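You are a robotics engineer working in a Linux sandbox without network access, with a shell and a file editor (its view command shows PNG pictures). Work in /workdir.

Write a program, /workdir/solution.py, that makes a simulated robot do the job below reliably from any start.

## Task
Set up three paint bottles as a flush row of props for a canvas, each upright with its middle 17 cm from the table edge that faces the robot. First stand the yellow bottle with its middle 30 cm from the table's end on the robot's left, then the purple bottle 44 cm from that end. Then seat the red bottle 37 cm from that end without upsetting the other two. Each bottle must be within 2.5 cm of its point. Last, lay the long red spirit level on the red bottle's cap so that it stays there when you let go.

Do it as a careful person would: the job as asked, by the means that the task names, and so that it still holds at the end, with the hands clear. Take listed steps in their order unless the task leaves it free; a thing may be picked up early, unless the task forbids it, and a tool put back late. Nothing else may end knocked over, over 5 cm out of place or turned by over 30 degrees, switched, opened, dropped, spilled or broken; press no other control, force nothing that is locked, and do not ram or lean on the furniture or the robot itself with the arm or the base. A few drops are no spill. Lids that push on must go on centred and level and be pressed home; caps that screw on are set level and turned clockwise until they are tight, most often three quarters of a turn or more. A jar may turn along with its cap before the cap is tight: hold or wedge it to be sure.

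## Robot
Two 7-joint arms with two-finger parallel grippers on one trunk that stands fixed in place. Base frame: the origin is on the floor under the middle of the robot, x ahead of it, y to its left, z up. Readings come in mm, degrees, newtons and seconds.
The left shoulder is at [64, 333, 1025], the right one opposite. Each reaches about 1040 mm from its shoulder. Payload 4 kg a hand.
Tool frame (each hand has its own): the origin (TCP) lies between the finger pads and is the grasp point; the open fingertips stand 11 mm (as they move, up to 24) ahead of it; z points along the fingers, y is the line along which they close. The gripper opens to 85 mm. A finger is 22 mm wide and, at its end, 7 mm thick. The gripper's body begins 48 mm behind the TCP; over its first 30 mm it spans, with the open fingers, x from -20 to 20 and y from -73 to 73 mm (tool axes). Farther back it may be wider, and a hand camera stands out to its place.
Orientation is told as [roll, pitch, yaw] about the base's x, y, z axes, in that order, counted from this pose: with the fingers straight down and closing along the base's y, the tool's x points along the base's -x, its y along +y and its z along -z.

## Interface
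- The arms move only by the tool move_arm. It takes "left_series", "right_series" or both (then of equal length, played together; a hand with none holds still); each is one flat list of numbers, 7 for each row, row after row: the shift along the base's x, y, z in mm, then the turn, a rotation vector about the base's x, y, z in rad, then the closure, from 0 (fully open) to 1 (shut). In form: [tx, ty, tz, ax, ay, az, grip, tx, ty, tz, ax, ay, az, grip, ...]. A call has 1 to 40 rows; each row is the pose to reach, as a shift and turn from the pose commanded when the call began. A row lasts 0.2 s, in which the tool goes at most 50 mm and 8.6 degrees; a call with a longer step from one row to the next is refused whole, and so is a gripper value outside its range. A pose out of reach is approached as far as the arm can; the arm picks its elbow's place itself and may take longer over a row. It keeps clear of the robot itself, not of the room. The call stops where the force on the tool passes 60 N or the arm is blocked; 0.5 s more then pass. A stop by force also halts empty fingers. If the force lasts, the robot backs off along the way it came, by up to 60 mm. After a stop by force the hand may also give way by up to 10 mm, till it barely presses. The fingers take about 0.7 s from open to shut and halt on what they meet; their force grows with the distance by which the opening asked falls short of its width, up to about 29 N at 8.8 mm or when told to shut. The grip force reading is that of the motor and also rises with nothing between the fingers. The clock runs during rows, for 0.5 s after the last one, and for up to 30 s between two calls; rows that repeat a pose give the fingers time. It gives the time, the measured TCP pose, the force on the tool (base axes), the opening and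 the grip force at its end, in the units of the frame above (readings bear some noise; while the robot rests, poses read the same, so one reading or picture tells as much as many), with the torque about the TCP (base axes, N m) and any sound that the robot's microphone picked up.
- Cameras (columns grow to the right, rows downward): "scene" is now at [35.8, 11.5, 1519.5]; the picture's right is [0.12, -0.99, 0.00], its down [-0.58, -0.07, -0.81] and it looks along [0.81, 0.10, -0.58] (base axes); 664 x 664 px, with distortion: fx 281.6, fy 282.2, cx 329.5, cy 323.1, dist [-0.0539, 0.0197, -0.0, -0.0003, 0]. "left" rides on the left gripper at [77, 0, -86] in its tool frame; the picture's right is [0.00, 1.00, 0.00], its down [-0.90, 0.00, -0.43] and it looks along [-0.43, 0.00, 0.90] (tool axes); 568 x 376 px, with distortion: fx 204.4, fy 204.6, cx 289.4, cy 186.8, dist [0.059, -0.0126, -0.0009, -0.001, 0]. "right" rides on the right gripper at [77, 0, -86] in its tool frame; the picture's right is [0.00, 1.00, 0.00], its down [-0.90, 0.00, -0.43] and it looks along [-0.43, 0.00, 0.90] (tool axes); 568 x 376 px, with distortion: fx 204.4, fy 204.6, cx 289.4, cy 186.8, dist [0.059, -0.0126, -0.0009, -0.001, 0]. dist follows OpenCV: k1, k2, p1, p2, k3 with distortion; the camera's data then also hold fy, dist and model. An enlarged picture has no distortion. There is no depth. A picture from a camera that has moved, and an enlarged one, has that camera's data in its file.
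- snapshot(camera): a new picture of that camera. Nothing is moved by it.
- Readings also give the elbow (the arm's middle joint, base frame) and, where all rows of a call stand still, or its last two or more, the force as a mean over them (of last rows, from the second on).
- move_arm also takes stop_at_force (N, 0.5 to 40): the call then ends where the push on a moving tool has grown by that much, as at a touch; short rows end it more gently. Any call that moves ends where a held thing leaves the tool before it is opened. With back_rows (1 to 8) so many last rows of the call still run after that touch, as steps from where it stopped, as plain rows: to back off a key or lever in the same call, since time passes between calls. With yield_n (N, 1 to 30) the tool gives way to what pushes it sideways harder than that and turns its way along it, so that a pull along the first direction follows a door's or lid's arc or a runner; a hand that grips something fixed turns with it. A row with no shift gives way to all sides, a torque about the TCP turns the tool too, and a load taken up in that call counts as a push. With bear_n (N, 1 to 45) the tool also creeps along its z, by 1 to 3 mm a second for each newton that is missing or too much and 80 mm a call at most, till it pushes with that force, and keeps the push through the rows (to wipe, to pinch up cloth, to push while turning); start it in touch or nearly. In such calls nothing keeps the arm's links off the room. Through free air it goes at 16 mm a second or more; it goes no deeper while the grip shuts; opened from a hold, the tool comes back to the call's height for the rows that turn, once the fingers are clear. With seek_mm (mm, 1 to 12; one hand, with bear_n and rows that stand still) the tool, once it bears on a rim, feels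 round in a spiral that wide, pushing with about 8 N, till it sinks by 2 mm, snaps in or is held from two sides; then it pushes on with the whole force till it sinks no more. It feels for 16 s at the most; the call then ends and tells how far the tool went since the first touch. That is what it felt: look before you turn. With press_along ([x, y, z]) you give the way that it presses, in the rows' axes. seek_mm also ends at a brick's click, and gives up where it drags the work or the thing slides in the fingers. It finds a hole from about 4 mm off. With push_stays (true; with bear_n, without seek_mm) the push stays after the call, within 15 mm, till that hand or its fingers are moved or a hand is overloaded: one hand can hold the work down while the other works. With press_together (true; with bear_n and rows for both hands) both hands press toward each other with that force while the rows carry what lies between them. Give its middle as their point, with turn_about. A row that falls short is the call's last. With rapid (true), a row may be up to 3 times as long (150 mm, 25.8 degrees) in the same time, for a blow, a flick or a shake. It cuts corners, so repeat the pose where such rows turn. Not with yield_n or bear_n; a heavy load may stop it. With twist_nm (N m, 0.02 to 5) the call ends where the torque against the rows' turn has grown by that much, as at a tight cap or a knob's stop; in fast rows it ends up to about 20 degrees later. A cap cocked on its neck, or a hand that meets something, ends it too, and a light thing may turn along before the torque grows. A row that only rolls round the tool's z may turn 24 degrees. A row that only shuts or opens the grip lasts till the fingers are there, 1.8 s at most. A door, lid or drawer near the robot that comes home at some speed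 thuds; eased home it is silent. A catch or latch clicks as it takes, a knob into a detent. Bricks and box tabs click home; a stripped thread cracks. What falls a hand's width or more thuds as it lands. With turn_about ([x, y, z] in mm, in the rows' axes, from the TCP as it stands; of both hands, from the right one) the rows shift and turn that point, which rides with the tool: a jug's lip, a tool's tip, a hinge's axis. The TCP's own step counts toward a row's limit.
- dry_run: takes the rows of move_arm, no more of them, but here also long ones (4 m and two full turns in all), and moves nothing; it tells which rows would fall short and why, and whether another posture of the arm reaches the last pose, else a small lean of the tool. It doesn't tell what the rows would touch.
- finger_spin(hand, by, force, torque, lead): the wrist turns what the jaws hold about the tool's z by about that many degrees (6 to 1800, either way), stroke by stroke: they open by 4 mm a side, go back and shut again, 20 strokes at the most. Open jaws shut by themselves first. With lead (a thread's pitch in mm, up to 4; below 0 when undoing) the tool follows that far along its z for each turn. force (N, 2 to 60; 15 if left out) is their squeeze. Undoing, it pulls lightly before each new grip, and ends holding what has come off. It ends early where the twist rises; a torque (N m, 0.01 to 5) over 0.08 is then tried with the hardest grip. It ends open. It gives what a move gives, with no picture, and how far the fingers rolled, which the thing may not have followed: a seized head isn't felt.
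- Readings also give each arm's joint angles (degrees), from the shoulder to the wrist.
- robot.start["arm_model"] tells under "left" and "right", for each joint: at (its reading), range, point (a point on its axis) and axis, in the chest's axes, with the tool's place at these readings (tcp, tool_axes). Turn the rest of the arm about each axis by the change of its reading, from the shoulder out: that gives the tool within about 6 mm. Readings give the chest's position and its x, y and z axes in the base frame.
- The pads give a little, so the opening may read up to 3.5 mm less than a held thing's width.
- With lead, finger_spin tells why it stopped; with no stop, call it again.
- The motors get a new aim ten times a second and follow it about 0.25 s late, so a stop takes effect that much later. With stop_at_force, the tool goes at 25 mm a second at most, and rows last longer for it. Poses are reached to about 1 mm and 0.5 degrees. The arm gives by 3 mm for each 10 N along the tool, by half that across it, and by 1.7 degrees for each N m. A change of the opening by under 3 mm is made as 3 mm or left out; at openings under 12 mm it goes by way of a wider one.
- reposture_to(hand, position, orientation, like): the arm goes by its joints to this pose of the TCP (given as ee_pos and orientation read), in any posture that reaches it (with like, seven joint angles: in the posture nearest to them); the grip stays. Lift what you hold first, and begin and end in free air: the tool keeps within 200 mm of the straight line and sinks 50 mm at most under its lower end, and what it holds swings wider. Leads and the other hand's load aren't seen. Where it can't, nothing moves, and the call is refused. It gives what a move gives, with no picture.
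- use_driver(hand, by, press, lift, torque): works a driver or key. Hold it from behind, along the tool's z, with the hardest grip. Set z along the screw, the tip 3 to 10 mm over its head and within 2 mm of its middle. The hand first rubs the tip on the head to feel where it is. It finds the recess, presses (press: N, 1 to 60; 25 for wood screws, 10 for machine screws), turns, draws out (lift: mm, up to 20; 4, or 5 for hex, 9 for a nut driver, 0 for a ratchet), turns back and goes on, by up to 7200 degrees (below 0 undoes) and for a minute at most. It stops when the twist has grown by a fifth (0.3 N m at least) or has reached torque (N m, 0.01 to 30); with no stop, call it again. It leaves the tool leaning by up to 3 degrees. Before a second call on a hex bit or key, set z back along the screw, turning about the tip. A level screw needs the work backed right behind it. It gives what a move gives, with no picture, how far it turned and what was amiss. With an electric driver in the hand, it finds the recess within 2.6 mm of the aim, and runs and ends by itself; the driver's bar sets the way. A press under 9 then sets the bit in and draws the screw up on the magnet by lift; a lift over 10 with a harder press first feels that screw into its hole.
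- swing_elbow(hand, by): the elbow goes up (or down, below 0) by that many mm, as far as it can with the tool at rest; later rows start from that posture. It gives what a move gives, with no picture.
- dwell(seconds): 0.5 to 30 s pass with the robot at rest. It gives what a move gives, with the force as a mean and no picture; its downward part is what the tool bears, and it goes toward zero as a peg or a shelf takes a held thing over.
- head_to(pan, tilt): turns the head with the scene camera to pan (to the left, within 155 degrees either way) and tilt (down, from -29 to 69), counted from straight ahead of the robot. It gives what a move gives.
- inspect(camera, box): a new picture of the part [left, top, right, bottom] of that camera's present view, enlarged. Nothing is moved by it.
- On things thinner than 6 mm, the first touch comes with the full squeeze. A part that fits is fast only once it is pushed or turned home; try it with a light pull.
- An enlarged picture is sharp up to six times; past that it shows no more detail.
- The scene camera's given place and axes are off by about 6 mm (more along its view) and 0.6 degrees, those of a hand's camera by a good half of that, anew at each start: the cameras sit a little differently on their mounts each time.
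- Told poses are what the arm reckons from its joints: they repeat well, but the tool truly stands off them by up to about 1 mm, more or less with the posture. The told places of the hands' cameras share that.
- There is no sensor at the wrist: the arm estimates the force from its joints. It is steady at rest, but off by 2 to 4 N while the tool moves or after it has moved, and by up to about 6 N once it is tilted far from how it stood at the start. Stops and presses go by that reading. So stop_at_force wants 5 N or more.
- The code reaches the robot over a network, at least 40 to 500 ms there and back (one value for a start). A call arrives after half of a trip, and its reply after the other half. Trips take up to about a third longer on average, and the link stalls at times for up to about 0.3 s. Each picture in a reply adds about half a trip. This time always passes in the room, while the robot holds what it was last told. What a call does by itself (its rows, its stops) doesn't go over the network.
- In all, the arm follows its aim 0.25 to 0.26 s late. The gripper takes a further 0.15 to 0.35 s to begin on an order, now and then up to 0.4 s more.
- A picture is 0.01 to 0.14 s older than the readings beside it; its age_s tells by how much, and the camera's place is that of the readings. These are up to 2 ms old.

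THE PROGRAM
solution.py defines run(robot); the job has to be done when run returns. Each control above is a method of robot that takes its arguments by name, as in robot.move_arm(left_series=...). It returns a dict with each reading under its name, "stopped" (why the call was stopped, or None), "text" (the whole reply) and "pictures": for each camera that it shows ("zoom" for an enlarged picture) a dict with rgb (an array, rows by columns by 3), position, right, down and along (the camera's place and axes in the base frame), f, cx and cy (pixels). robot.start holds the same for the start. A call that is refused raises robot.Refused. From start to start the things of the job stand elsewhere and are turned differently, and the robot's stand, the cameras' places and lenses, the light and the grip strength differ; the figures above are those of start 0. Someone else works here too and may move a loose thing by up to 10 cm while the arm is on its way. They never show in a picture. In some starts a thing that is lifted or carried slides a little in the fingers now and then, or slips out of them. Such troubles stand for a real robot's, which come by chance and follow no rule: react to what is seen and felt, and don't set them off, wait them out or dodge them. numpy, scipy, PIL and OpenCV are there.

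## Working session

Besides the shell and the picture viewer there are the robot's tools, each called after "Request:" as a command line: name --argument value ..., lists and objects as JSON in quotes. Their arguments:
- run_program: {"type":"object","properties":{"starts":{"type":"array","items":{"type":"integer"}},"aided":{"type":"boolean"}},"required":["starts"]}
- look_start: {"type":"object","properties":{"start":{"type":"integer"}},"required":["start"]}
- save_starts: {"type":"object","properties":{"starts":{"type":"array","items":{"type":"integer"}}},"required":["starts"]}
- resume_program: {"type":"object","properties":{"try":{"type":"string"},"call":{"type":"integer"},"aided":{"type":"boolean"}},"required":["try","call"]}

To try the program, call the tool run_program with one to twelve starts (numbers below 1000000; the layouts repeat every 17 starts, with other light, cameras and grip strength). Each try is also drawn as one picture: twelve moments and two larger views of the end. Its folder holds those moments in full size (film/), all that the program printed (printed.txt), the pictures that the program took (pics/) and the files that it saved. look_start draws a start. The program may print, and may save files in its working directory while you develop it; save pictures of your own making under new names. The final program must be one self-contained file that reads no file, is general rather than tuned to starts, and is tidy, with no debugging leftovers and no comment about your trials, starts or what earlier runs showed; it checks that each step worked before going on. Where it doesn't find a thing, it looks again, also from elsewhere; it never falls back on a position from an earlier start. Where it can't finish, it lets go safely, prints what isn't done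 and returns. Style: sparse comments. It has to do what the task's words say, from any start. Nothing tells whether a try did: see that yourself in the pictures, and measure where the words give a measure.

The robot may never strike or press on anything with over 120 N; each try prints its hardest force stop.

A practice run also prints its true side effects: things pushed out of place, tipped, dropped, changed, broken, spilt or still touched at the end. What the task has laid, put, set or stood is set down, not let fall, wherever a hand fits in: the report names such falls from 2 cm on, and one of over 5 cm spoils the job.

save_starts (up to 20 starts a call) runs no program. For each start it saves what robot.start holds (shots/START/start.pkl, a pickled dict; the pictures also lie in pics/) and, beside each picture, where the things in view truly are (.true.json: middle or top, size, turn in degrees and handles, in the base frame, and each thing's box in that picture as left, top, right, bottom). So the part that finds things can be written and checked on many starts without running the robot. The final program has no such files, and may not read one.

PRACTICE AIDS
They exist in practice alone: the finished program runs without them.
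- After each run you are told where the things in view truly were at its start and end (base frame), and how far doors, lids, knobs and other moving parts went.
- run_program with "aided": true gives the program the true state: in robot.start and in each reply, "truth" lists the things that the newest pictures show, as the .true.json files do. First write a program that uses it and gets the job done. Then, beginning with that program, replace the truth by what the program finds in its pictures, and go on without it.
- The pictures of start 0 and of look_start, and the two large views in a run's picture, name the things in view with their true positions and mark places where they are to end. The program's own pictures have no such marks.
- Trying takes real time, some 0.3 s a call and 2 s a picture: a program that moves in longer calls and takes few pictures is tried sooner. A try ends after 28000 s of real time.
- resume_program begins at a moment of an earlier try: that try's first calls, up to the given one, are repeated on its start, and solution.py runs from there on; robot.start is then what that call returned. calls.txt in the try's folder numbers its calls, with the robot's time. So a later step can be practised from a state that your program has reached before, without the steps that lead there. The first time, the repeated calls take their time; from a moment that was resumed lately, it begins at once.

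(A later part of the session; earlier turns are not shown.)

```bash
cd /workdir; grep -v "^$" runs/012_start30/log.txt | cut -c1-220 | sed -n 1,175p
```

```text
1 reposture_to left 8.6 [440.3, 600.2, 1210.1] [0.2, 24.9, -159.9] w 85.2 F [-1.8, -1.5, 0.7] J [-40, 4, 2, 77, -10, 75, 22]  
      T yellow [682.0, 220.0, 961.0] -90.0 0
      T purple [696.0, -139.0, 961.0] -164.0 0
      T red [906.0, 66.0, 961.0] 83.0 0
      T level [572.0, 0.0, 926.0] -90.0 0
2 reposture_to right 15.6 [440.0, -599.8, 1209.6] [-0.1, 25.1, 160.1] w 85.2 F [1.1, -0.5, -0.1] J [-42, 4, -1, 78, -9, 75, 22]  
4 inspect zoom
5 move_arm left 21.6 [624.3, 143.0, 1159.7] [-0.4, 40.1, -179.7] w 85.2 F [-4.2, -0.6, 1.0] J [6, 16, -30, 82, 36, 53, -47]  
6 snapshot left
7 move_arm left 24.8 [472.3, -97.8, 1199.8] [0.1, 25.1, -179.2] w 85.2 F [-3.4, 0.0, -0.7] J [44, 33, -32, 42, 41, 97, -62]  
8 snapshot left
9 move_arm left 28.0 [469.0, 232.2, 1200.6] [0.2, 24.9, -179.3] w 85.2 F [-1.0, -1.6, 0.9] J [-3, -2, -21, 85, 7, 73, -20]  
10 snapshot left
      see level  ([596.7, 4.2, 926.0], 'up', 22)  belief [596.7, 4.2, 926.0]
      see yellow  ([703.2, 223.3, 962.0], 'up', 25)  belief [703.2, 223.3, 962.0]
      see purple  ([719.4, -132.0, 962.0], 'up', 25)  belief [719.4, -132.0, 962.0]
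      see red  ([926.2, 74.0, 962.0], 'up', 29)  belief [926.2, 74.0, 962.0]
      see level  None LOST belief [596.7, 4.2, 926.0]
      see yellow  ([684.2, 220.3, 962.0], 'up', 6)  belief [684.2, 220.3, 962.0]
      see purple  ([698.2, -141.0, 962.0], 'up', 7)  belief [698.2, -141.0, 962.0]
      see red  ([909.9, 64.8, 962.0], 'up', 7)  belief [909.9, 64.8, 962.0]
      see level  ([574.7, 1.3, 926.0], 'up', 6)  belief [574.7, 1.3, 926.0]
      see yellow  ([686.2, 224.6, 962.0], 'up', 8)  belief [684.2, 220.3, 962.0]
      see purple  ([699.7, -139.2, 962.0], 'up', 7)  belief [699.7, -139.2, 962.0]
      see level  ([574.7, -1.2, 926.0], 'up', 7)  belief [574.7, 1.3, 926.0]
      see yellow  ([685.9, 219.8, 962.0], 'up', 7)  belief [684.2, 220.3, 962.0]
TABLE [482.2, 373.6, 900.0] -0.2 [[-1.8, 0.0, -4.6]] {'level': [574.7, 1.3, 926.0], 'yellow': [684.2, 220.3, 962.0], 'purple': [699.7, -139.2, 962.0], 'red': [909.9, 64.8, 962.0], 'bystander 4': [804.6, -308.0, 962.0], '
>> clear_away ['level']
11 move_arm left 33.6 [439.6, 600.3, 1209.4] [-0.1, 25.0, -160.1] w 85.2 F [-0.8, -1.8, -0.2] J [-28, 4, 15, 78, -11, 75, 23]  
12 reposture_to left 35.0 [439.6, 600.3, 1209.6] [-0.2, 25.0, -160.2] w 85.2 F [-1.7, -1.3, -1.0] J [-38, 4, 4, 78, -10, 75, 22]  
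13 move_arm right 40.2 [574.4, -43.2, 1140.3] [0.3, 27.9, -90.3] w 85.2 F [0.0, 0.7, 0.7] J [2, 34, -31, 53, -8, 84, 64]  
14 move_arm right 42.3 [574.3, -43.7, 1018.6] [-0.2, 28.0, -90.2] w 85.2 F [-0.7, 1.0, 0.3] J [-1, 37, -31, 71, -8, 65, 70]  
15 snapshot right
      see level thorough ([572.9, -0.7, 926.0], 'up', 4)  belief [572.9, -0.7, 926.0]
16 move_arm right 45.0 [574.5, -43.8, 1018.8] [-0.2, 28.0, -90.2] w 44.5 F [-0.6, 1.1, 0.4] J [-1, 37, -31, 71, -8, 65, 70]  
17 move_arm right 46.5 [572.6, -27.1, 983.8] [-0.2, 28.0, -90.2] w 44.5 F [0.3, 0.4, 0.8] J [0, 39, -31, 75, -8, 59, 70]  
18 snapshot right
      see level thorough ([572.4, 0.3, 926.0], 'up', 4)  belief [572.4, 0.3, 926.0]
19 move_arm right 49.0 [572.0, 1.4, 934.7] [0.3, 28.0, -90.4] w 44.5 F [0.2, 1.2, 0.7] J [4, 42, -30, 78, -7, 51, 69]  
>> take ['level']
20 move_arm right 50.8 [572.1, 1.2, 934.9] [0.3, 28.0, -90.4] w 22.0 F [0.5, 1.5, 0.7] J [4, 42, -30, 78, -7, 51, 69]  
21 snapshot right
22 move_arm right 52.6 [572.1, 1.0, 949.7] [0.3, 28.0, -90.4] w 22.0 F [0.0, 1.0, -4.2] J [4, 42, -30, 77, -7, 53, 68]  
      T level [572.0, 0.0, 941.0] -90.0 0
23 snapshot right
      load slide 0.9 mid [571.9, 0.7, 941.6]
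24 move_arm right 54.5 [536.2, 0.8, 949.8] [-0.2, 28.0, -90.2] w 22.0 F [0.3, 1.4, -3.1] J [3, 38, -31, 84, -8, 50, 68]  
      T level [536.0, -1.0, 941.0] -90.0 0
25 snapshot right
      load slide 0.8 mid [536.2, -0.1, 941.6]
>> put []
26 move_arm right 57.0 [536.4, 1.7, 934.9] [-0.2, 28.1, -90.2] w 22.0 F [-0.1, 0.3, -2.3] J [3, 39, -31, 85, -8, 48, 69] stopped in row 6 (right hand): the force on the tool changed by as much as was a 
      T level [536.0, 0.0, 926.0] -90.0 0
27 move_arm right 58.3 [536.5, 0.8, 935.0] [-0.2, 28.1, -90.2] w 28.3 F [0.1, 0.9, 0.2] J [3, 39, -31, 85, -8, 48, 69]  
28 move_arm right 59.8 [536.5, 0.8, 934.8] [-0.2, 28.0, -90.2] w 46.4 F [0.2, 0.9, 0.2] J [3, 39, -31, 85, -8, 48, 69]  
29 move_arm right 62.5 [536.5, -42.4, 1019.4] [-0.2, 28.1, -90.2] w 46.4 F [-0.2, 0.4, -0.5] J [-3, 32, -33, 80, -10, 61, 70]  
30 dwell right 64.2 [536.3, -42.3, 1019.0] [-0.2, 28.1, -90.2] w 46.4 F [-0.2, 0.5, -0.4] J [-3, 32, -33, 80, -10, 61, 70]  
31 snapshot right
      see level thorough ([536.7, 1.0, 926.0], 'up', 4)  belief [536.7, 1.0, 926.0]
>> stand_bottle ['yellow']
32 move_arm right 67.3 [536.8, -42.3, 1139.9] [-0.1, 28.0, -90.2] w 46.4 F [0.3, 0.7, 0.0] J [-1, 29, -33, 61, -10, 80, 64]  
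33 move_arm right 72.2 [439.1, -600.7, 1209.8] [0.0, 25.1, 160.3] w 46.4 F [0.4, 0.4, -0.2] J [-42, 4, 0, 77, -10, 75, 23]  
34 reposture_to right 73.2 [440.3, -600.1, 1209.8] [0.0, 25.1, 159.9] w 46.4 F [0.4, 0.5, 0.4] J [-42, 4, 0, 77, -9, 75, 22]  
35 move_arm left 77.1 [605.6, 233.6, 1140.4] [0.1, 46.0, 170.3] w 85.2 F [-2.4, -0.2, 0.6] J [-9, 5, -20, 102, 5, 28, -4]  
36 move_arm left 79.0 [604.6, 234.0, 1025.1] [0.2, 46.0, 169.8] w 85.2 F [-2.9, -1.2, -0.8] J [1, 12, -10, 117, 17, 6, -16]  
37 snapshot left
      see level  ([536.7, -11.5, 926.0], 'up', 5)  belief [536.7, -11.5, 926.0]
      see yellow thorough ([683.7, 218.8, 962.0], 'up', 5)  belief [683.7, 218.8, 962.0]
38 move_arm left 80.6 [604.7, 234.1, 1025.3] [0.2, 46.0, 169.8] w 85.2 F [-2.5, -0.9, -0.7] J [1, 12, -10, 117, 17, 6, -16]  
39 move_arm left 82.1 [632.9, 228.4, 997.8] [-0.5, 45.8, 169.9] w 85.2 F [-2.0, -1.5, 1.7] J [10, 18, 0, 115, 19, 2, -19]  
40 snapshot left
      see yellow thorough ([683.4, 218.8, 962.0], 'up', 4)  belief [683.4, 218.8, 962.0]
41 move_arm left 84.7 [671.5, 220.9, 960.6] [0.2, 45.9, 170.4] w 85.2 F [-1.7, -0.9, -1.7] J [12, 26, 2, 111, 18, -2, -19]  
>> take ['yellow']
42 move_arm left 86.7 [671.7, 221.0, 960.8] [0.1, 46.1, 170.0] w 47.2 F [-2.4, -1.6, -1.1] J [11, 26, 2, 111, 18, -3, -19]  
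      T yellow [682.0, 220.0, 962.0] -90.0 0
43 snapshot left
44 move_arm left 88.9 [671.1, 220.9, 1006.1] [0.1, 46.1, 170.0] w 47.2 F [-2.4, -1.6, -2.9] J [6, 21, -5, 107, 18, 6, -18]  
      T yellow [682.0, 220.0, 1007.0] -90.0 0
      T yellow [682.0, 220.0, 1006.0] -90.0 0
45 snapshot left
      load slide 1.0 mid [682.9, 219.3, 1006.7]
46 move_arm left 92.4 [639.9, 82.1, 1004.1] [0.1, 46.1, 165.9] w 47.2 F [-0.2, 1.0, -2.4] J [41, 23, 18, 106, 18, 7, -30]  
      T yellow [651.0, 80.0, 1005.0] -94.0 0
47 snapshot left
      load slide 0.3 mid [650.9, 79.1, 1005.4]
>> put []
48 move_arm left 96.3 [640.0, 81.8, 960.6] [0.0, 46.2, 165.9] w 47.2 F [-2.5, -0.4, -0.9] J [44, 28, 22, 109, 18, 0, -32] stopped in row 11 (left hand): the force on the tool changed by as much as was a 
      T yellow [651.0, 80.0, 962.0] -94.0 0
49 move_arm left 97.6 [640.0, 81.8, 960.6] [0.0, 46.2, 165.9] w 56.8 F [-2.4, -0.6, -0.4] J [44, 28, 22, 109, 18, 0, -32]  
      T yellow [651.0, 80.0, 961.0] -94.0 0
50 move_arm left 98.9 [640.0, 81.8, 960.6] [0.0, 46.2, 165.9] w 73.6 F [-2.3, -0.6, -0.2] J [44, 28, 22, 109, 18, 0, -32]  
51 move_arm left 101.7 [572.8, 98.7, 1026.4] [0.0, 46.2, 165.9] w 73.6 F [-1.1, -2.3, -1.4] J [58, 14, 33, 116, 20, 8, -33]  
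52 dwell left 103.4 [573.9, 98.6, 1026.4] [0.0, 46.2, 165.9] w 73.6 F [-2.0, -1.1, -1.3] J [57, 14, 33, 115, 19, 8, -33]  
53 snapshot left
      see yellow thorough ([652.4, 78.5, 962.0], 'up', 5)  belief [652.4, 78.5, 962.0]
      see purple  ([698.7, -144.0, 962.0], 'up', 6)  belief [698.7, -144.0, 962.0]
>> stand_bottle ['purple']
54 move_arm left 106.3 [573.4, 98.8, 1140.6] [0.0, 46.1, 165.9] w 73.6 F [-1.6, -0.7, -1.8] J [55, 6, 28, 101, 16, 30, -25]  
55 move_arm left 110.7 [440.5, 599.3, 1208.9] [0.3, 25.2, -160.0] w 73.6 F [-1.9, -1.7, 0.9] J [26, 9, 82, 79, -23, 78, 34]  
56 reposture_to left 115.2 [440.0, 599.8, 1210.4] [0.1, 25.0, -160.0] w 73.6 F [-4.0, -2.6, -0.6] J [-36, 4, 6, 77, -10, 75, 22]  
57 move_arm right 119.5 [621.7, -166.3, 1140.4] [0.0, 45.8, -163.6] w 46.4 F [0.2, 0.3, -1.4] J [-5, 10, -25, 97, 11, 29, -9]  
58 move_arm right 121.5 [622.0, -166.3, 1025.3] [0.1, 46.2, -163.6] w 46.4 F [1.1, 0.4, 0.2] J [8, 16, -10, 112, 24, 7, -23]  
59 snapshot right
      see level  ([539.1, 3.0, 926.0], 'up', 5)  belief [539.1, 3.0, 926.0]
      see purple thorough ([698.7, -139.2, 962.0], 'up', 5)  belief [698.7, -139.2, 962.0]
60 move_arm right 123.5 [621.6, -166.1, 1026.0] [0.1, 46.2, -163.6] w 85.2 F [1.1, 0.5, 0.2] J [8, 16, -10, 112, 24, 7, -23]  
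61 move_arm right 125.2 [648.3, -154.1, 997.5] [0.1, 46.0, -164.0] w 85.2 F [1.0, 1.3, 0.4] J [15, 21, -2, 109, 25, 4, -25]  
62 snapshot right
      see level  ([537.8, 8.9, 926.0], 'up', 5)  belief [537.8, 8.9, 926.0]
      see purple thorough ([697.2, -139.4, 962.0], 'up', 4)  belief [697.2, -139.4, 962.0]
63 move_arm right 127.9 [686.6, -141.8, 960.6] [0.1, 46.0, -163.5] w 85.2 F [1.7, 1.7, -0.4] J [17, 29, 0, 105, 25, 0, -25]  
>> take ['purple']
64 move_arm right 129.8 [686.4, -142.8, 960.4] [0.1, 46.0, -163.5] w 48.0 F [1.5, 1.3, 0.0] J [17, 29, 0, 105, 25, 0, -25]  
      T purple [696.0, -139.0, 962.0] -164.0 0
65 snapshot right
66 move_arm right 132.3 [686.4, -142.7, 1005.8] [0.1, 46.0, -163.5] w 48.0 F [1.3, 2.1, -2.6] J [11, 25, -8, 101, 24, 9, -23]  
      T purple [696.0, -139.0, 1007.0] -164.0 0
67 snapshot right
      load slide 0.6 mid [698.3, -139.7, 1007.2]
68 move_arm right 135.0 [638.7, -76.2, 1005.2] [-0.4, 45.9, -166.7] w 48.0 F [0.8, 2.2, -2.1] J [39, 23, 14, 105, 31, 9, -44]  
      T purple [649.0, -73.0, 1006.0] -167.0 0
69 snapshot right
      load slide 0.3 mid [650.2, -73.7, 1006.9]
>> put []
70 move_arm right 138.9 [639.7, -75.4, 960.1] [-0.4, 46.3, -166.7] w 48.0 F [-0.2, 0.4, -0.6] J [46, 28, 24, 109, 30, 0, -46] stopped in row 12 (right hand): the force on the tool changed by as much as was  
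      T purple [649.0, -73.0, 962.0] -167.0 0
71 move_arm right 140.2 [639.7, -75.4, 960.2] [-0.5, 45.8, -166.8] w 56.4 F [-0.4, 0.2, -0.6] J [45, 28, 22, 108, 31, 1, -46]  
      T purple [649.0, -72.0, 961.0] -167.0 0
72 move_arm right 141.5 [639.7, -75.4, 960.3] [-0.5, 45.8, -166.8] w 73.6 F [-0.5, 0.2, -0.6] J [45, 28, 22, 108, 31, 1, -46]  
73 move_arm right 144.2 [572.4, -92.2, 1026.1] [-0.4, 46.3, -166.6] w 73.6 F [-0.2, 0.7, -0.4] J [55, 14, 29, 115, 32, 9, -46]  
74 dwell right 145.9 [572.7, -92.3, 1025.9] [-0.4, 46.3, -166.6] w 73.6 F [-0.2, 0.6, -0.4] J [55, 14, 29, 115, 32, 9, -46]  
75 snapshot right
      see yellow  ([653.4, 79.5, 962.0], 'up', 5)  belief [652.4, 78.5, 962.0]
      see purple thorough ([650.6, -72.7, 962.0], 'up', 5)  belief [650.6, -72.7, 962.0]
>> stand_bottle ['red']
76 move_arm right 149.9 [572.0, -92.1, 1140.0] [-0.4, 46.3, -166.6] w 73.6 F [1.7, 1.2, 0.3] J [47, 6, 18, 101, 20, 30, -31]  
77 move_arm right 152.8 [829.7, 27.1, 1139.6] [0.2, 54.1, -155.2] w 73.6 F [0.9, 1.8, -0.2] J [25, 42, 0, 50, 0, 33, 0]  
78 move_arm right 154.9 [829.7, 27.4, 1015.8] [0.2, 54.2, -154.6] w 73.6 F [0.8, 2.3, -0.1] J [24, 47, -1, 65, 0, 14, 0]  
79 snapshot right
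      see red thorough ([907.1, 65.4, 962.0], 'up', 5)  belief [907.1, 65.4, 962.0]
80 move_arm right 157.1 [829.7, 27.5, 1015.8] [0.2, 54.1, -154.6] w 85.2 F [0.7, 2.2, 0.0] J [24, 47, -1, 65, 0, 14, 0]  
81 move_arm right 158.6 [855.9, 42.1, 992.0] [0.2, 54.1, -154.6] w 85.2 F [0.8, 2.4, 0.3] J [25, 52, 0, 58, 0, 16, 0]  
82 snapshot right
      see red thorough ([906.9, 65.6, 962.0], 'up', 4)  belief [906.9, 65.6, 962.0]
83 move_arm right 161.2 [895.9, 59.3, 959.8] [-0.1, 53.7, -155.4] w 85.2 F [-0.1, 1.4, 0.1] J [25, 61, 0, 44, 0, 21, 0]  
>> take ['red']
84 move_arm right 163.4 [895.6, 59.4, 960.3] [-0.2, 53.7, -155.4] w 48.0 F [0.2, 1.4, 0.3] J [25, 61, 0, 44, 0, 21, 0]  
      T red [906.0, 65.0, 962.0] 83.0 0
85 snapshot right
86 move_arm right 165.6 [895.1, 59.9, 1005.5] [-0.2, 53.7, -155.4] w 48.0 F [0.0, 0.6, -2.2] J [25, 59, 0, 40, 0, 27, 0]  
      T red [906.0, 65.0, 1007.0] 83.0 0
      T red [906.0, 66.0, 1006.0] 83.0 0
87 snapshot right
      load slide 0.0 mid [906.8, 65.3, 1007.2]
88 move_arm right 167.9 [895.1, 60.1, 1045.2] [-0.2, 53.7, -155.4] w 48.0 F [1.2, 0.9, -3.0] J [25, 58, 0, 35, 0, 33, 0]  
      T red [906.0, 66.0, 1046.0] 83.0 0
89 snapshot right
      load slide 0.7 mid [907.2, 65.7, 1046.4]
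90 move_arm right 172.6 [639.1, 3.1, 1044.7] [-0.2, 54.2, 179.3] w 48.0 F [0.7, 1.4, -1.7] J [81, 38, 58, 95, 6, 18, -48]  
      T red [651.0, 3.0, 1046.0] 58.0 0
91 snapshot right
      see yellow  ([651.9, 80.7, 962.0], 'up', 5)  belief [652.4, 78.5, 962.0]
      see purple  ([648.9, -72.5, 962.0], 'up', 5)  belief [650.6, -72.7, 962.0]
      load slide 0.6 mid [652.9, 3.2, 1047.0]
>> put []
92 move_arm right 178.1 [639.8, 3.5, 961.1] [-0.2, 54.3, 179.4] w 47.6 F [1.8, 1.3, 0.0] J [80, 47, 56, 100, 3, 7, -52] stopped in row 19 (right hand): the force on the tool changed by as much as was  
      T red [652.0, 3.0, 962.0] 55.0 0
93 move_arm right 179.7 [639.8, 3.5, 961.1] [-0.2, 54.3, 179.4] w 56.4 F [2.0, 1.3, 0.0] J [80, 47, 56, 100, 3, 7, -52]  
      T red [651.0, 3.0, 961.0] 55.0 0
94 move_arm right 182.4 [562.5, 3.2, 1015.9] [-0.3, 54.3, 179.3] w 56.4 F [1.7, 1.6, -0.4] J [96, 40, 68, 107, 4, 13, -53]  
95 dwell right 184.3 [562.7, 3.4, 1015.8] [-0.2, 54.3, 179.3] w 56.4 F [1.7, 1.6, -0.4] J [96, 40, 68, 107, 4, 13, -53]  
96 snapshot right
      see level  ([535.8, 1.4, 926.0], 'up', 4)  belief [535.8, 1.4, 926.0]
      see yellow  ([653.4, 80.5, 962.0], 'up', 5)  belief [652.4, 78.5, 962.0]
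```

View /workdir/runs/012_start30/film.png

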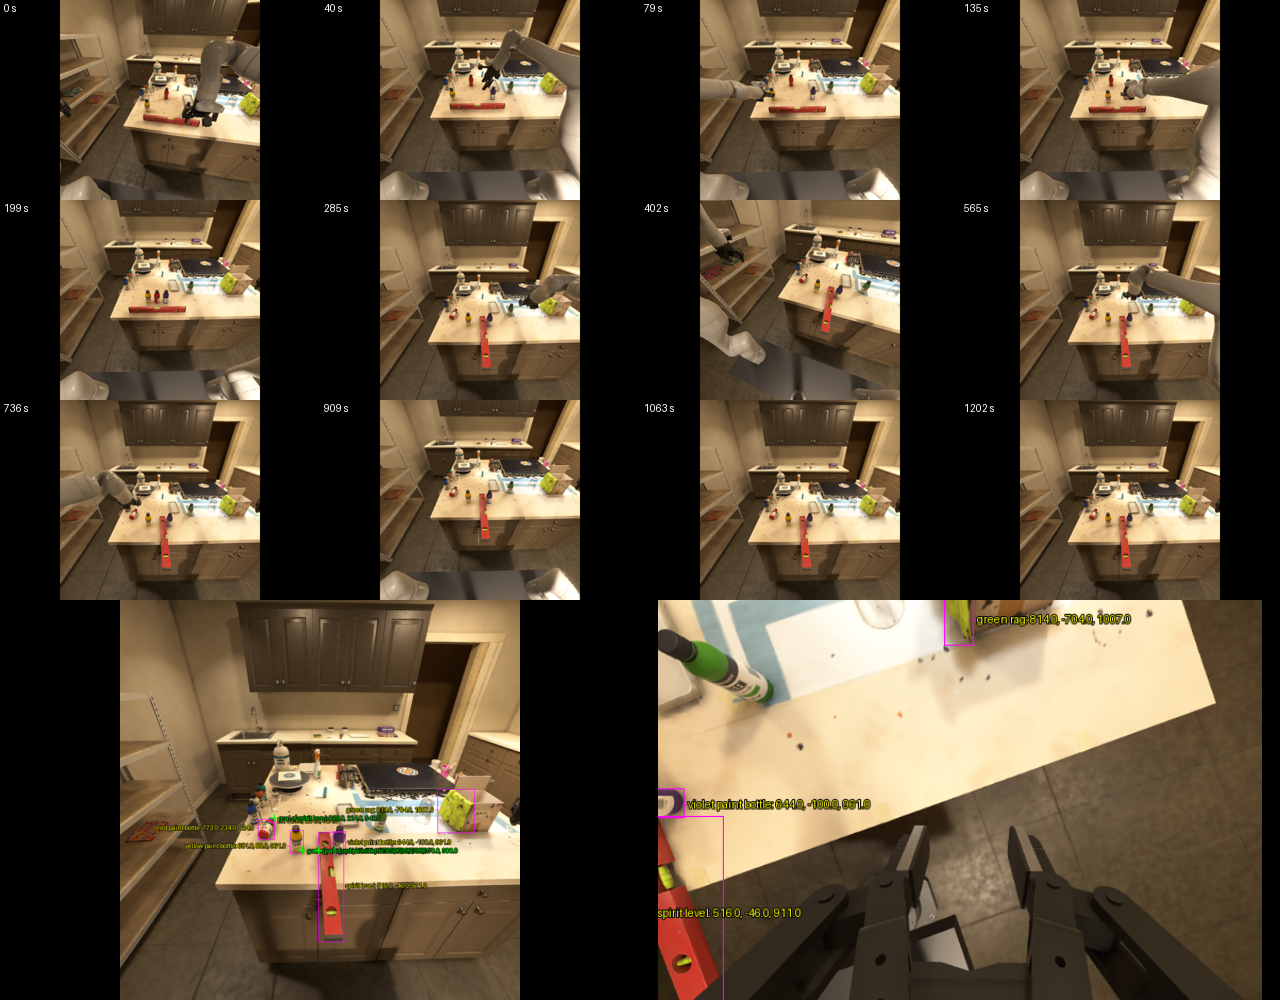

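```bash
cd /workdir; grep -v "^$" runs/012_start30/log.txt | cut -c1-240 | sed -n 176,270p
```

```text
      see purple  ([650.6, -73.7, 962.0], 'up', 5)  belief [650.6, -72.7, 962.0]
      see red thorough ([652.9, 2.7, 962.0], 'up', 5)  belief [652.9, 2.7, 962.0]
>> balance_level []
97 move_arm right 186.8 [562.5, 2.7, 1140.9] [-0.3, 54.2, 179.2] w 56.4 F [0.5, 1.2, 0.1] J [101, 29, 74, 94, 9, 32, -47]  
98 move_arm right 191.9 [439.2, -599.7, 1209.2] [-0.1, 25.2, 160.2] w 56.4 F [-0.3, 0.9, 0.3] J [107, -4, 149, 79, -8, 75, 24]  
99 reposture_to right 199.4 [440.7, -600.7, 1209.7] [0.1, 24.9, 160.2] w 56.4 F [0.5, 0.6, -0.3] J [101, -4, 142, 78, -7, 75, 23]  
100 move_arm right 204.5 [535.1, -42.2, 1139.7] [-0.4, 27.9, -91.0] w 56.4 F [-0.3, 0.6, 1.1] J [164, -34, 119, 64, 7, 80, 53]  
101 move_arm right 206.6 [535.4, -43.9, 1018.5] [0.1, 27.9, -90.2] w 56.4 F [0.5, 0.7, 0.9] J [162, -38, 122, 83, 9, 60, 57]  
102 snapshot right
      see level thorough ([537.3, -1.6, 926.0], 'up', 4)  belief [535.8, 1.4, 926.0]
      see yellow  ([653.4, 78.0, 962.0], 'up', 5)  belief [652.4, 78.5, 962.0]
      see red  ([653.9, 1.0, 962.0], 'up', 5)  belief [652.9, 2.7, 962.0]
103 move_arm right 208.7 [535.5, -43.8, 1019.4] [0.2, 28.2, -90.1] w 44.5 F [0.2, 1.1, 0.2] J [161, -38, 121, 83, 9, 60, 57]  
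104 move_arm right 210.2 [536.6, -27.2, 982.7] [0.2, 28.2, -90.1] w 44.5 F [0.5, 1.7, -0.1] J [164, -41, 123, 85, 11, 54, 56]  
105 snapshot right
      see level thorough ([536.8, -1.1, 926.0], 'up', 4)  belief [536.8, -1.1, 926.0]
106 move_arm right 212.8 [536.7, -1.2, 935.2] [0.0, 27.6, -90.2] w 44.5 F [0.7, 0.5, 0.5] J [169, -45, 127, 87, 14, 48, 54]  
>> take ['level']
107 move_arm right 214.8 [536.8, -1.4, 936.1] [-0.4, 27.6, -90.0] w 22.0 F [-0.1, -0.1, 2.7] J [169, -45, 127, 86, 14, 49, 54]  
      T level [536.0, 1.0, 926.0] -90.0 0
108 snapshot right
109 move_arm right 217.0 [537.0, -1.4, 980.3] [-0.2, 27.6, -89.9] w 22.0 F [0.1, 0.3, -4.7] J [169, -42, 125, 83, 12, 55, 54]  
      T level [536.0, 0.0, 970.0] -90.0 0
      T level [537.0, 0.0, 970.0] -90.0 0
110 snapshot right
      load slide 1.2 mid [537.0, -2.2, 969.4]
111 move_arm right 220.0 [537.3, -1.1, 1106.2] [-0.2, 27.6, -89.9] w 22.0 F [0.4, 0.7, -4.8] J [170, -37, 122, 66, 9, 74, 51]  
      T level [537.0, 1.0, 1096.0] -90.0 0
112 snapshot right
      see yellow  ([653.7, 77.7, 962.0], 'up', 5)  belief [652.4, 78.5, 962.0]
      see red  ([653.7, 0.7, 962.0], 'up', 5)  belief [652.9, 2.7, 962.0]
      load slide 1.8 mid [537.0, -1.3, 1094.3]
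113 move_arm right 224.6 [620.5, 1.1, 1105.5] [0.1, 27.8, -154.6] w 22.0 F [1.2, 0.5, -3.7] J [176, -49, 92, 68, 69, 82, -41]  ['right hand out of reach, approached as far as the arm can: row 15 (row 15: joint 1 at its end (1 is at the shou
      T level [621.0, 3.0, 1096.0] -155.0 0
114 move_arm right 225.7 [620.9, 0.5, 1105.7] [0.0, 28.2, -155.5] w 22.0 F [0.7, 0.4, -4.0] J [175, -49, 92, 68, 69, 81, -42]  ['right hand out of reach, approached as far as the arm can: row 2 (row 2: joint 1 at its end (1 is at the should
      T level [622.0, 2.0, 1096.0] -155.0 1
115 move_arm right 226.9 [623.4, -1.0, 1106.7] [-0.2, 28.5, -156.8] w 22.0 F [-0.8, 1.0, -3.2] J [175, -49, 92, 68, 70, 82, -43]  ['right hand out of reach, approached as far as the arm can: row 2 (row 2: joint 1 at its end (1 is at the sho
      T level [624.0, 0.0, 1097.0] -157.0 1
116 move_arm right 228.0 [625.1, -1.9, 1107.3] [-0.5, 28.4, -157.8] w 22.0 F [0.4, 0.5, -3.6] J [176, -50, 91, 68, 72, 83, -44]  ['right hand out of reach, approached as far as the arm can: row 2 (row 2: joint 1 at its end (1 is at the shou
      T level [626.0, 0.0, 1097.0] -158.0 1
PRINT Trouble: the arm can't reach a pose
>> free_hand []
117 dwell right 229.7 [625.1, -2.0, 1107.4] [-0.4, 28.4, -157.8] w 22.0 F [0.3, 0.6, -3.7] J [176, -50, 91, 68, 72, 83, -44]  
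      T level [626.0, -1.0, 1098.0] -158.0 1
>> put_back []
118 move_arm right 230.6 [625.2, -2.7, 1111.2] [-1.0, 28.5, -158.0] w 22.0 F [-0.4, 0.8, -3.6] J [175, -50, 90, 67, 71, 83, -44]  ['right hand out of reach, approached as far as the arm can: row 1 (row 1: joint 1 at its end (1 is at the sho
      T level [626.0, -1.0, 1101.0] -158.0 1
119 move_arm right 231.5 [624.9, -3.8, 1119.5] [-0.7, 28.9, -157.9] w 22.0 F [0.0, 1.5, -4.3] J [175, -47, 94, 67, 67, 81, -42]  ['right hand out of reach, approached as far as the arm can: row 1 (row 1: joint 1 at its end (1 is at the shou
      T level [626.0, -2.0, 1110.0] -158.0 1
120 move_arm right 232.4 [625.2, -4.8, 1120.1] [-0.8, 28.9, -157.9] w 22.0 F [-0.4, 1.8, -4.6] J [175, -47, 94, 67, 67, 81, -42]  ['right hand out of reach, approached as far as the arm can: row 1 (row 1: joint 1 at its end (1 is at the sho
      T level [626.0, -3.0, 1110.0] -158.0 1
121 move_arm right 233.2 [625.3, -4.6, 1121.5] [-0.7, 28.9, -157.9] w 22.0 F [-0.5, 1.9, -4.4] J [175, -47, 94, 66, 67, 81, -42]  ['right hand out of reach, approached as far as the arm can: row 1 (row 1: joint 1 at its end (1 is at the sho
      T level [626.0, -3.0, 1112.0] -158.0 1
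122 move_arm right 236.8 [625.4, -4.8, 1062.1] [-0.7, 29.0, -157.9] w 22.0 F [0.8, 0.9, -3.0] J [173, -50, 96, 76, 70, 74, -48] stopped in row 14 (right hand): the force on the tool changed by as much as was  
      T red [651.0, 4.0, 962.0] 55.0 0
      T level [626.0, -3.0, 1052.0] -158.0 1
123 move_arm right 238.0 [625.4, -4.8, 1062.0] [-0.7, 29.1, -158.0] w 22.0 F [-0.2, 0.2, -2.1] J [173, -49, 96, 76, 70, 74, -48] stopped in row 3 (right hand): the force on the tool changed by as much as was a 
      T red [651.0, 3.0, 961.0] 55.0 0
      T level [626.0, -3.0, 1052.0] -158.0 2
124 move_arm right 239.3 [625.4, -4.9, 1062.2] [-0.7, 29.2, -158.0] w 28.3 F [0.0, 0.8, -1.0] J [173, -49, 96, 76, 70, 74, -48]  ['heard: thud']
      T purple [644.0, -99.0, 962.0] -134.0 2
      T red [746.0, 66.0, 924.0] -99.0 90
      T level [518.0, -46.0, 918.0] -178.0 74
125 move_arm right 240.8 [625.3, -4.8, 1061.8] [-0.8, 28.9, -158.1] w 46.4 F [0.5, 1.0, -1.2] J [173, -50, 96, 76, 70, 74, -48]  
      T purple [644.0, -100.0, 961.0] -129.0 0
      T red [773.0, 234.0, 924.0] -99.0 90
      T level [516.0, -46.0, 911.0] -179.0 90
126 move_arm right 243.5 [583.1, -23.5, 1145.8] [-0.8, 28.9, -158.1] w 46.4 F [-0.1, 2.3, -0.9] J [170, -42, 90, 72, 63, 82, -44]  
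>> overview []
127 move_arm right 248.2 [440.3, -600.3, 1209.4] [0.2, 25.2, 159.8] w 46.4 F [0.0, -0.1, -1.8] J [89, -46, 56, 79, 60, 101, -30]  
128 reposture_to right 254.9 [439.8, -600.4, 1209.9] [0.1, 25.2, 160.2] w 46.4 F [-0.1, 1.0, 0.3] J [-40, 4, 1, 78, -10, 75, 22]  
130 inspect zoom
      see level thorough ([553.8, -42.4, 911.0], 'LYING', 21)  belief [553.8, -42.4, 911.0]
      see yellow thorough ([671.9, 83.2, 962.0], 'up', 24)  belief [652.4, 78.5, 962.0]
      see purple thorough ([666.4, -94.5, 962.0], 'up', 24)  belief [650.6, -72.7, 962.0]
      see red thorough None LOST belief [652.9, 2.7, 962.0]
132 inspect zoom
      see red thorough None LOST belief [652.9, 2.7, 962.0]
134 inspect zoom
      see red thorough None LOST belief [652.9, 2.7, 962.0]
136 inspect zoom
      see red thorough None LOST belief [652.9, 2.7, 962.0]
137 move_arm left 268.0 [581.2, 172.9, 1159.7] [0.1, 39.8, 179.7] w 73.6 F [-4.0, -1.0, 0.6] J [2, 8, -27, 91, 28, 48, -40]  
138 snapshot left
      see red thorough None LOST belief [652.9, 2.7, 962.0]
139 move_arm left 270.7 [681.1, 2.4, 1159.6] [-0.1, 40.1, 179.8] w 73.6 F [-4.0, -2.2, -2.1] J [25, 34, -26, 55, 45, 67, -52]  
140 snapshot left
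      see red thorough None LOST belief [652.9, 2.7, 962.0]
141 move_arm left 276.4 [440.0, 601.0, 1211.3] [-0.1, 25.1, -159.9] w 73.6 F [1.0, -2.7, -1.5] J [-39, 4, 3, 77, -10, 75, 22]  
142 reposture_to left 277.3 [440.1, 599.8, 1209.9] [-0.1, 25.1, -160.0] w 73.6 F [-0.3, -0.6, -1.3] J [-38, 4, 3, 78, -9, 75, 22]  
143 move_arm right 281.8 [680.4, -107.0, 1160.0] [-0.3, 39.7, 179.1] w 46.4 F [-0.3, 1.7, -0.3] J [14, 25, -24, 69, 36, 57, -45]  
144 snapshot right
      see red thorough None LOST belief [652.9, 2.7, 962.0]
145 move_arm right 284.9 [579.0, -327.7, 1159.9] [-0.1, 40.1, -179.9] w 46.4 F [-0.1, 0.2, 0.5] J [-22, 2, -23, 97, 1, 41, -1]  
146 snapshot right
```

```bash
cd /workdir; for s in 32 33; do echo == $s; awk '/>> balance_level/{f=1} f' runs/012_start$s/log.txt | cut -c1-200 | sed -n 18,62p; done
```

```text
== 32
      T level [493.0, -39.0, 972.0] 96.0 0
85 snapshot left
      load slide 1.1 mid [493.1, -38.7, 970.5]
86 move_arm left 168.8 [492.6, -39.3, 1106.4] [0.0, 27.9, 95.7] w 22.0 F [0.6, 1.7, -6.1] J [-8, 41, -77, 72, 28, 70, 26]  
      T level [492.0, -39.0, 1097.0] 96.0 0
87 snapshot left
      see purple  ([599.9, -25.8, 962.0], 'up', 5)  belief [599.9, -25.8, 962.0]
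      load slide 2.4 mid [492.4, -37.7, 1094.8]
88 move_arm left 174.2 [597.5, 49.3, 1105.2] [0.2, 28.2, 179.3] w 22.0 F [0.2, -1.0, -4.1] J [13, 28, -39, 72, 40, 68, -54]  
      T level [596.0, 49.0, 1091.0] 179.0 1
89 snapshot left
      see yellow  ([598.7, 126.4, 962.0], 'up', 5)  belief [599.7, 124.2, 962.0]
      see purple  ([598.4, -26.3, 962.0], 'up', 5)  belief [599.9, -25.8, 962.0]
      load slide 8.1 mid [595.4, 48.8, 1088.0]
90 move_arm left 175.4 [601.6, 50.2, 1105.3] [0.3, 28.2, 179.4] w 22.0 F [0.2, -0.1, -4.4] J [12, 29, -41, 71, 41, 69, -54]  
      T level [601.0, 50.0, 1091.0] 179.0 1
>> put []
91 move_arm left 178.2 [601.8, 49.9, 1066.7] [0.2, 28.1, 179.3] w 22.0 F [0.8, 0.8, -2.0] J [12, 30, -39, 77, 42, 63, -57] stopped in row 11 (left hand): the force on the tool changed by as much as wa
      T level [601.0, 50.0, 1053.0] 179.0 1
92 move_arm left 179.4 [601.8, 49.9, 1066.8] [0.2, 28.2, 179.3] w 29.6 F [0.7, 0.7, 0.0] J [12, 30, -39, 77, 42, 63, -57]  
      T level [602.0, 50.0, 1053.0] 179.0 2
93 move_arm left 180.6 [601.8, 49.9, 1066.8] [0.2, 28.2, 179.3] w 46.4 F [0.6, 0.7, 0.0] J [12, 30, -39, 77, 42, 63, -57]  
      T level [601.0, 50.0, 1052.0] 179.0 0
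94 move_arm left 183.1 [556.8, 50.9, 1150.1] [0.2, 28.2, 179.3] w 46.4 F [1.2, 0.7, -1.7] J [13, 23, -41, 71, 37, 73, -53]  
95 dwell left 184.7 [556.9, 51.0, 1150.1] [0.2, 28.2, 179.3] w 46.4 F [1.1, 0.7, -1.7] J [13, 23, -41, 71, 37, 74, -53]  
96 snapshot left
      see level thorough ([602.3, 49.4, 1052.1], 'up', 4)  belief [602.3, 49.4, 1052.1]
      see yellow  ([599.0, 126.2, 962.0], 'up', 6)  belief [599.7, 124.2, 962.0]
      see purple  ([598.4, -27.1, 962.0], 'up', 6)  belief [599.9, -25.8, 962.0]
>> overview []
97 move_arm left 189.4 [440.2, 600.1, 1210.2] [-0.1, 24.7, -160.0] w 46.4 F [2.7, -1.2, -0.9] J [-46, 5, -5, 77, -8, 76, 21]  
98 reposture_to left 190.5 [440.1, 599.6, 1210.2] [0.1, 25.1, -159.9] w 46.4 F [1.5, 0.6, -1.1] J [-46, 4, -5, 77, -9, 75, 22]  
100 inspect zoom
      see level thorough ([791.9, 56.7, 926.0], 'up', 26)  belief [791.9, 56.7, 926.0]
      see yellow thorough ([621.9, 119.8, 962.0], 'up', 23)  belief [599.7, 124.2, 962.0]
      see purple thorough ([620.1, -33.2, 962.0], 'up', 23)  belief [599.9, -25.8, 962.0]
      see red thorough None  belief [599.3, 49.9, 962.0]
>> balance_level []
>> clear_away ['level']
PRINT Trouble: no free grasp for the level
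>> free_hand []
101 dwell left 196.6 [440.2, 599.6, 1210.1] [0.1, 25.1, -159.9] w 46.4 F [1.5, 0.6, -1.0] J [-46, 4, -5, 77, -9, 75, 22]  
>> overview []
103 inspect zoom
      see level thorough ([791.9, 56.7, 926.0], 'up', 26)  belief [791.9, 56.7, 926.0]
== 33
104 snapshot left
105 move_arm left 209.1 [534.8, -0.7, 980.7] [-0.4, 27.9, 90.3] w 22.1 F [-1.8, 0.1, -5.7] J [4, 35, -28, 82, -11, 54, 68]  
      T level [535.0, -1.0, 971.0] -90.0 0
106 snapshot left
      load slide 0.5 mid [535.4, -0.7, 970.7]
107 move_arm left 212.1 [534.3, -1.1, 1105.6] [-0.4, 27.9, 90.3] w 22.1 F [-2.7, 0.0, -7.1] J [6, 30, -28, 66, -10, 73, 62]  
      T level [534.0, -2.0, 1095.0] -90.0 0
      T level [534.0, -2.0, 1096.0] -90.0 0
108 snapshot left
      see purple  ([651.7, -74.0, 962.0], 'up', 5)  belief [650.7, -76.3, 962.0]
      see red  ([650.8, 4.7, 962.0], 'up', 5)  belief [651.3, 4.2, 962.0]
      load slide 1.1 mid [535.1, -1.1, 1094.9]
109 move_arm left 218.1 [650.4, 1.6, 1105.4] [0.2, 28.3, 180.0] w 22.1 F [-1.4, -1.0, -5.2] J [40, 34, 8, 55, 12, 68, -37]  
      T level [651.0, 2.0, 1091.0] 0.0 1
110 snapshot left
      see yellow  ([649.2, 76.0, 962.0], 'up', 5)  belief [650.2, 75.5, 962.0]
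      see purple  ([651.0, -76.0, 962.0], 'up', 5)  belief [650.7, -76.3, 962.0]
      load slide 6.8 mid [651.4, 1.6, 1088.7]
111 move_arm left 219.8 [650.5, 4.6, 1106.1] [0.2, 28.3, -180.0] w 22.1 F [-1.0, -1.4, -5.6] J [40, 34, 7, 55, 12, 68, -36]  
      T level [651.0, 5.0, 1092.0] 0.0 1
>> put []
112 move_arm left 222.7 [650.9, 4.1, 1067.0] [0.2, 28.3, 180.0] w 22.1 F [-0.1, -0.7, -3.2] J [40, 34, 8, 62, 13, 61, -38] stopped in row 11 (left hand): the force on the tool changed by as much as wa
      T red [650.0, 4.0, 962.0] 177.0 0
      T level [651.0, 4.0, 1053.0] 0.0 1
113 move_arm left 224.0 [650.5, 4.2, 1067.3] [0.2, 28.3, 180.0] w 28.9 F [-0.6, -0.4, -1.5] J [40, 34, 8, 62, 13, 61, -38]  
      T red [650.0, 4.0, 961.0] 177.0 0
      T level [652.0, 4.0, 1052.0] 0.0 0
114 move_arm left 225.4 [650.5, 4.2, 1067.0] [0.2, 28.3, 180.0] w 45.5 F [-0.5, -0.4, -1.4] J [40, 34, 8, 62, 13, 61, -38]  
115 move_arm left 228.1 [605.5, 4.2, 1150.8] [0.2, 28.3, 180.0] w 45.5 F [-0.6, -2.3, -1.6] J [43, 28, 8, 56, 13, 73, -38]  
116 dwell left 229.8 [605.6, 4.4, 1150.6] [0.2, 28.3, 180.0] w 45.5 F [-0.6, -2.3, -1.6] J [43, 28, 8, 56, 13, 73, -38]  
117 snapshot left
      see level thorough ([652.8, 3.5, 1052.0], 'up', 4)  belief [652.8, 3.5, 1052.0]
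      see yellow  ([649.7, 76.2, 962.0], 'up', 6)  belief [650.2, 75.5, 962.0]
      see purple  ([651.2, -76.0, 962.0], 'up', 6)  belief [650.7, -76.3, 962.0]
>> overview []
118 move_arm left 235.3 [440.4, 600.1, 1209.9] [-0.1, 24.9, -159.8] w 45.5 F [0.2, -2.3, -0.8] J [-5, 4, 41, 78, -13, 76, 25]  
119 reposture_to left 238.2 [439.9, 599.7, 1209.4] [-0.1, 24.9, -159.8] w 45.5 F [-1.7, -2.8, -0.8] J [-41, 4, 0, 78, -9, 75, 22]  
121 inspect zoom
      see level thorough ([861.6, -0.1, 926.0], 'up', 27)  belief [861.6, -0.1, 926.0]
      see yellow thorough ([673.5, 73.0, 962.0], 'up', 24)  belief [650.2, 75.5, 962.0]
      see purple thorough ([673.2, -78.3, 962.0], 'up', 24)  belief [650.7, -76.3, 962.0]
      see red thorough None  belief [651.3, 4.2, 962.0]
>> balance_level []
>> clear_away ['level']
PRINT Trouble: no free grasp for the level
```

```bash
cd /workdir; grep -n TABLE runs/012_start40/log.txt;  awk "/>> stand_bottle \['red/{f=1} f" runs/012_start40/log.txt | cut -c1-200 | sed -n 1,40p; grep -n "see red" runs/012_start40/log.txt | head -8
```

```text
26:TABLE [428.8, 420.7, 900.0] 0.4 [[-4.4, -3.0, 5.2]] {'level': [491.9, 249.7, 926.0], 'yellow': [653.1, 270.4, 962.0], 'purple': [652.1, -205.5, 962.0], 'red': [871.0, 29.1, 962.0], 'bystander 4': [768.0, -260.0, 962.0], 'bystander 5': [989.7, 373.1, 962.0], 'bystander 6': [865.9, -255.3, 962.0], 'bystander 7': [819.0, 373.9, 962.0], 'bystander 8': [1062.9, 375.4, 962.0]}
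>> stand_bottle ['red']
76 move_arm right 141.4 [522.9, -44.6, 1140.2] [-0.1, 46.3, -165.6] w 73.3 F [0.0, 1.0, -0.9] J [82, 5, 43, 103, 28, 34, -43]  
77 move_arm right 145.9 [440.6, -599.1, 1209.5] [0.3, 25.5, 160.2] w 73.3 F [2.7, 0.6, -0.5] J [77, -32, 71, 80, 40, 84, -17]  
78 reposture_to right 151.9 [440.1, -600.2, 1210.0] [0.0, 25.1, 160.2] w 73.3 F [1.9, 2.0, -0.9] J [-39, 4, 3, 78, -10, 75, 23]  
79 move_arm left 154.4 [405.9, 374.7, 1139.8] [-0.3, 29.9, -172.6] w 73.6 F [-2.0, 0.0, 0.1] J [105, 27, 147, 111, -33, 69, 41]  
80 move_arm left 155.8 [406.6, 376.0, 1066.7] [0.1, 30.2, -172.5] w 73.6 F [-2.4, -0.2, 0.6] J [105, 26, 143, 124, -37, 55, 46]  
81 snapshot left
      see level  ([494.9, 247.7, 926.0], 'up', 5)  belief [494.9, 247.7, 926.0]
      see red thorough None  belief [465.5, 383.2, 962.0]
PRINT Trouble: the red isn't where it was
>> free_hand []
82 dwell left 157.8 [406.5, 376.1, 1066.5] [0.1, 30.2, -172.5] w 73.6 F [-1.9, 0.5, -0.3] J [105, 26, 143, 124, -37, 55, 46]  
>> overview []
83 move_arm left 159.1 [406.7, 376.4, 1140.5] [0.0, 30.2, -172.4] w 73.6 F [-2.1, 0.8, 0.4] J [104, 27, 148, 111, -34, 69, 42]  
84 move_arm left 161.3 [440.9, 600.3, 1209.6] [0.3, 24.9, -160.1] w 73.6 F [0.2, -1.4, -0.1] J [93, -5, 134, 78, -6, 75, 21]  
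85 reposture_to left 168.2 [440.4, 600.8, 1209.6] [-0.1, 24.9, -160.1] w 73.6 F [-1.4, 0.5, 0.4] J [-39, 4, 2, 77, -9, 75, 22]  
87 inspect zoom
      see level thorough ([516.1, 257.5, 926.0], 'up', 22)  belief [494.9, 247.7, 926.0]
      see yellow thorough ([619.8, 133.3, 962.0], 'up', 23)  belief [601.6, 128.1, 962.0]
      see purple thorough ([619.4, -16.4, 962.0], 'up', 23)  belief [601.4, -24.4, 962.0]
      see red thorough ([465.8, 382.7, 962.0], 'up', 23)  belief [465.8, 382.7, 962.0]
>> stand_bottle ['red']
88 move_arm left 174.8 [405.8, 373.7, 1140.7] [-0.1, 29.9, -172.7] w 73.6 F [-2.2, 0.4, 0.7] J [-32, -17, -16, 110, -10, 58, 12]  
89 move_arm left 176.2 [407.0, 375.3, 1065.6] [0.1, 30.2, -172.6] w 73.6 F [-1.1, 0.2, 0.3] J [-31, -15, -17, 122, -11, 42, 13]  
90 snapshot left
      see level  ([494.8, 248.2, 926.0], 'up', 5)  belief [494.8, 248.2, 926.0]
      see red thorough None  belief [465.8, 382.7, 962.0]
PRINT Trouble: the red isn't where it was
>> free_hand []
91 dwell left 178.2 [407.0, 375.4, 1065.9] [0.1, 30.3, -172.6] w 73.6 F [-1.1, -0.1, 0.1] J [-31, -15, -17, 122, -11, 42, 13]  
>> overview []
92 move_arm left 179.4 [407.4, 375.4, 1140.1] [0.1, 30.3, -172.6] w 73.6 F [-0.5, 0.5, 0.5] J [-33, -17, -16, 110, -11, 57, 12]  
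93 move_arm left 181.8 [439.7, 600.4, 1209.8] [0.1, 24.7, -159.7] w 73.6 F [-0.7, 0.5, 1.1] J [-40, 4, 2, 77, -9, 76, 22]  
94 reposture_to left 182.6 [439.7, 599.9, 1209.8] [0.0, 24.8, -159.8] w 73.6 F [-0.8, 0.6, 0.9] J [-40, 4, 1, 77, -9, 75, 22]  
96 inspect zoom
      see level thorough ([516.1, 257.5, 926.0], 'up', 22)  belief [494.8, 248.2, 926.0]
      see yellow thorough ([620.3, 133.4, 962.0], 'up', 23)  belief [601.6, 128.1, 962.0]
      see purple thorough ([619.4, -16.4, 962.0], 'up', 23)  belief [601.4, -24.4, 962.0]
      see red thorough ([465.8, 382.7, 962.0], 'up', 23)  belief [465.8, 382.7, 962.0]
>> stand_bottle ['red']
17:      see red  ([882.3, 32.8, 962.0], 'up', 28)  belief [882.3, 32.8, 962.0]
20:      see red  ([871.0, 29.1, 962.0], 'up', 7)  belief [871.0, 29.1, 962.0]
102:      see red thorough ([465.5, 383.2, 962.0], 'up', 23)  belief [465.5, 383.2, 962.0]
146:      see red thorough None  belief [465.5, 383.2, 962.0]
158:      see red thorough ([465.8, 382.7, 962.0], 'up', 23)  belief [465.8, 382.7, 962.0]
164:      see red thorough None  belief [465.8, 382.7, 962.0]
176:      see red thorough ([465.8, 382.7, 962.0], 'up', 23)  belief [465.8, 382.7, 962.0]
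182:      see red thorough None  belief [465.8, 382.7, 962.0]
```

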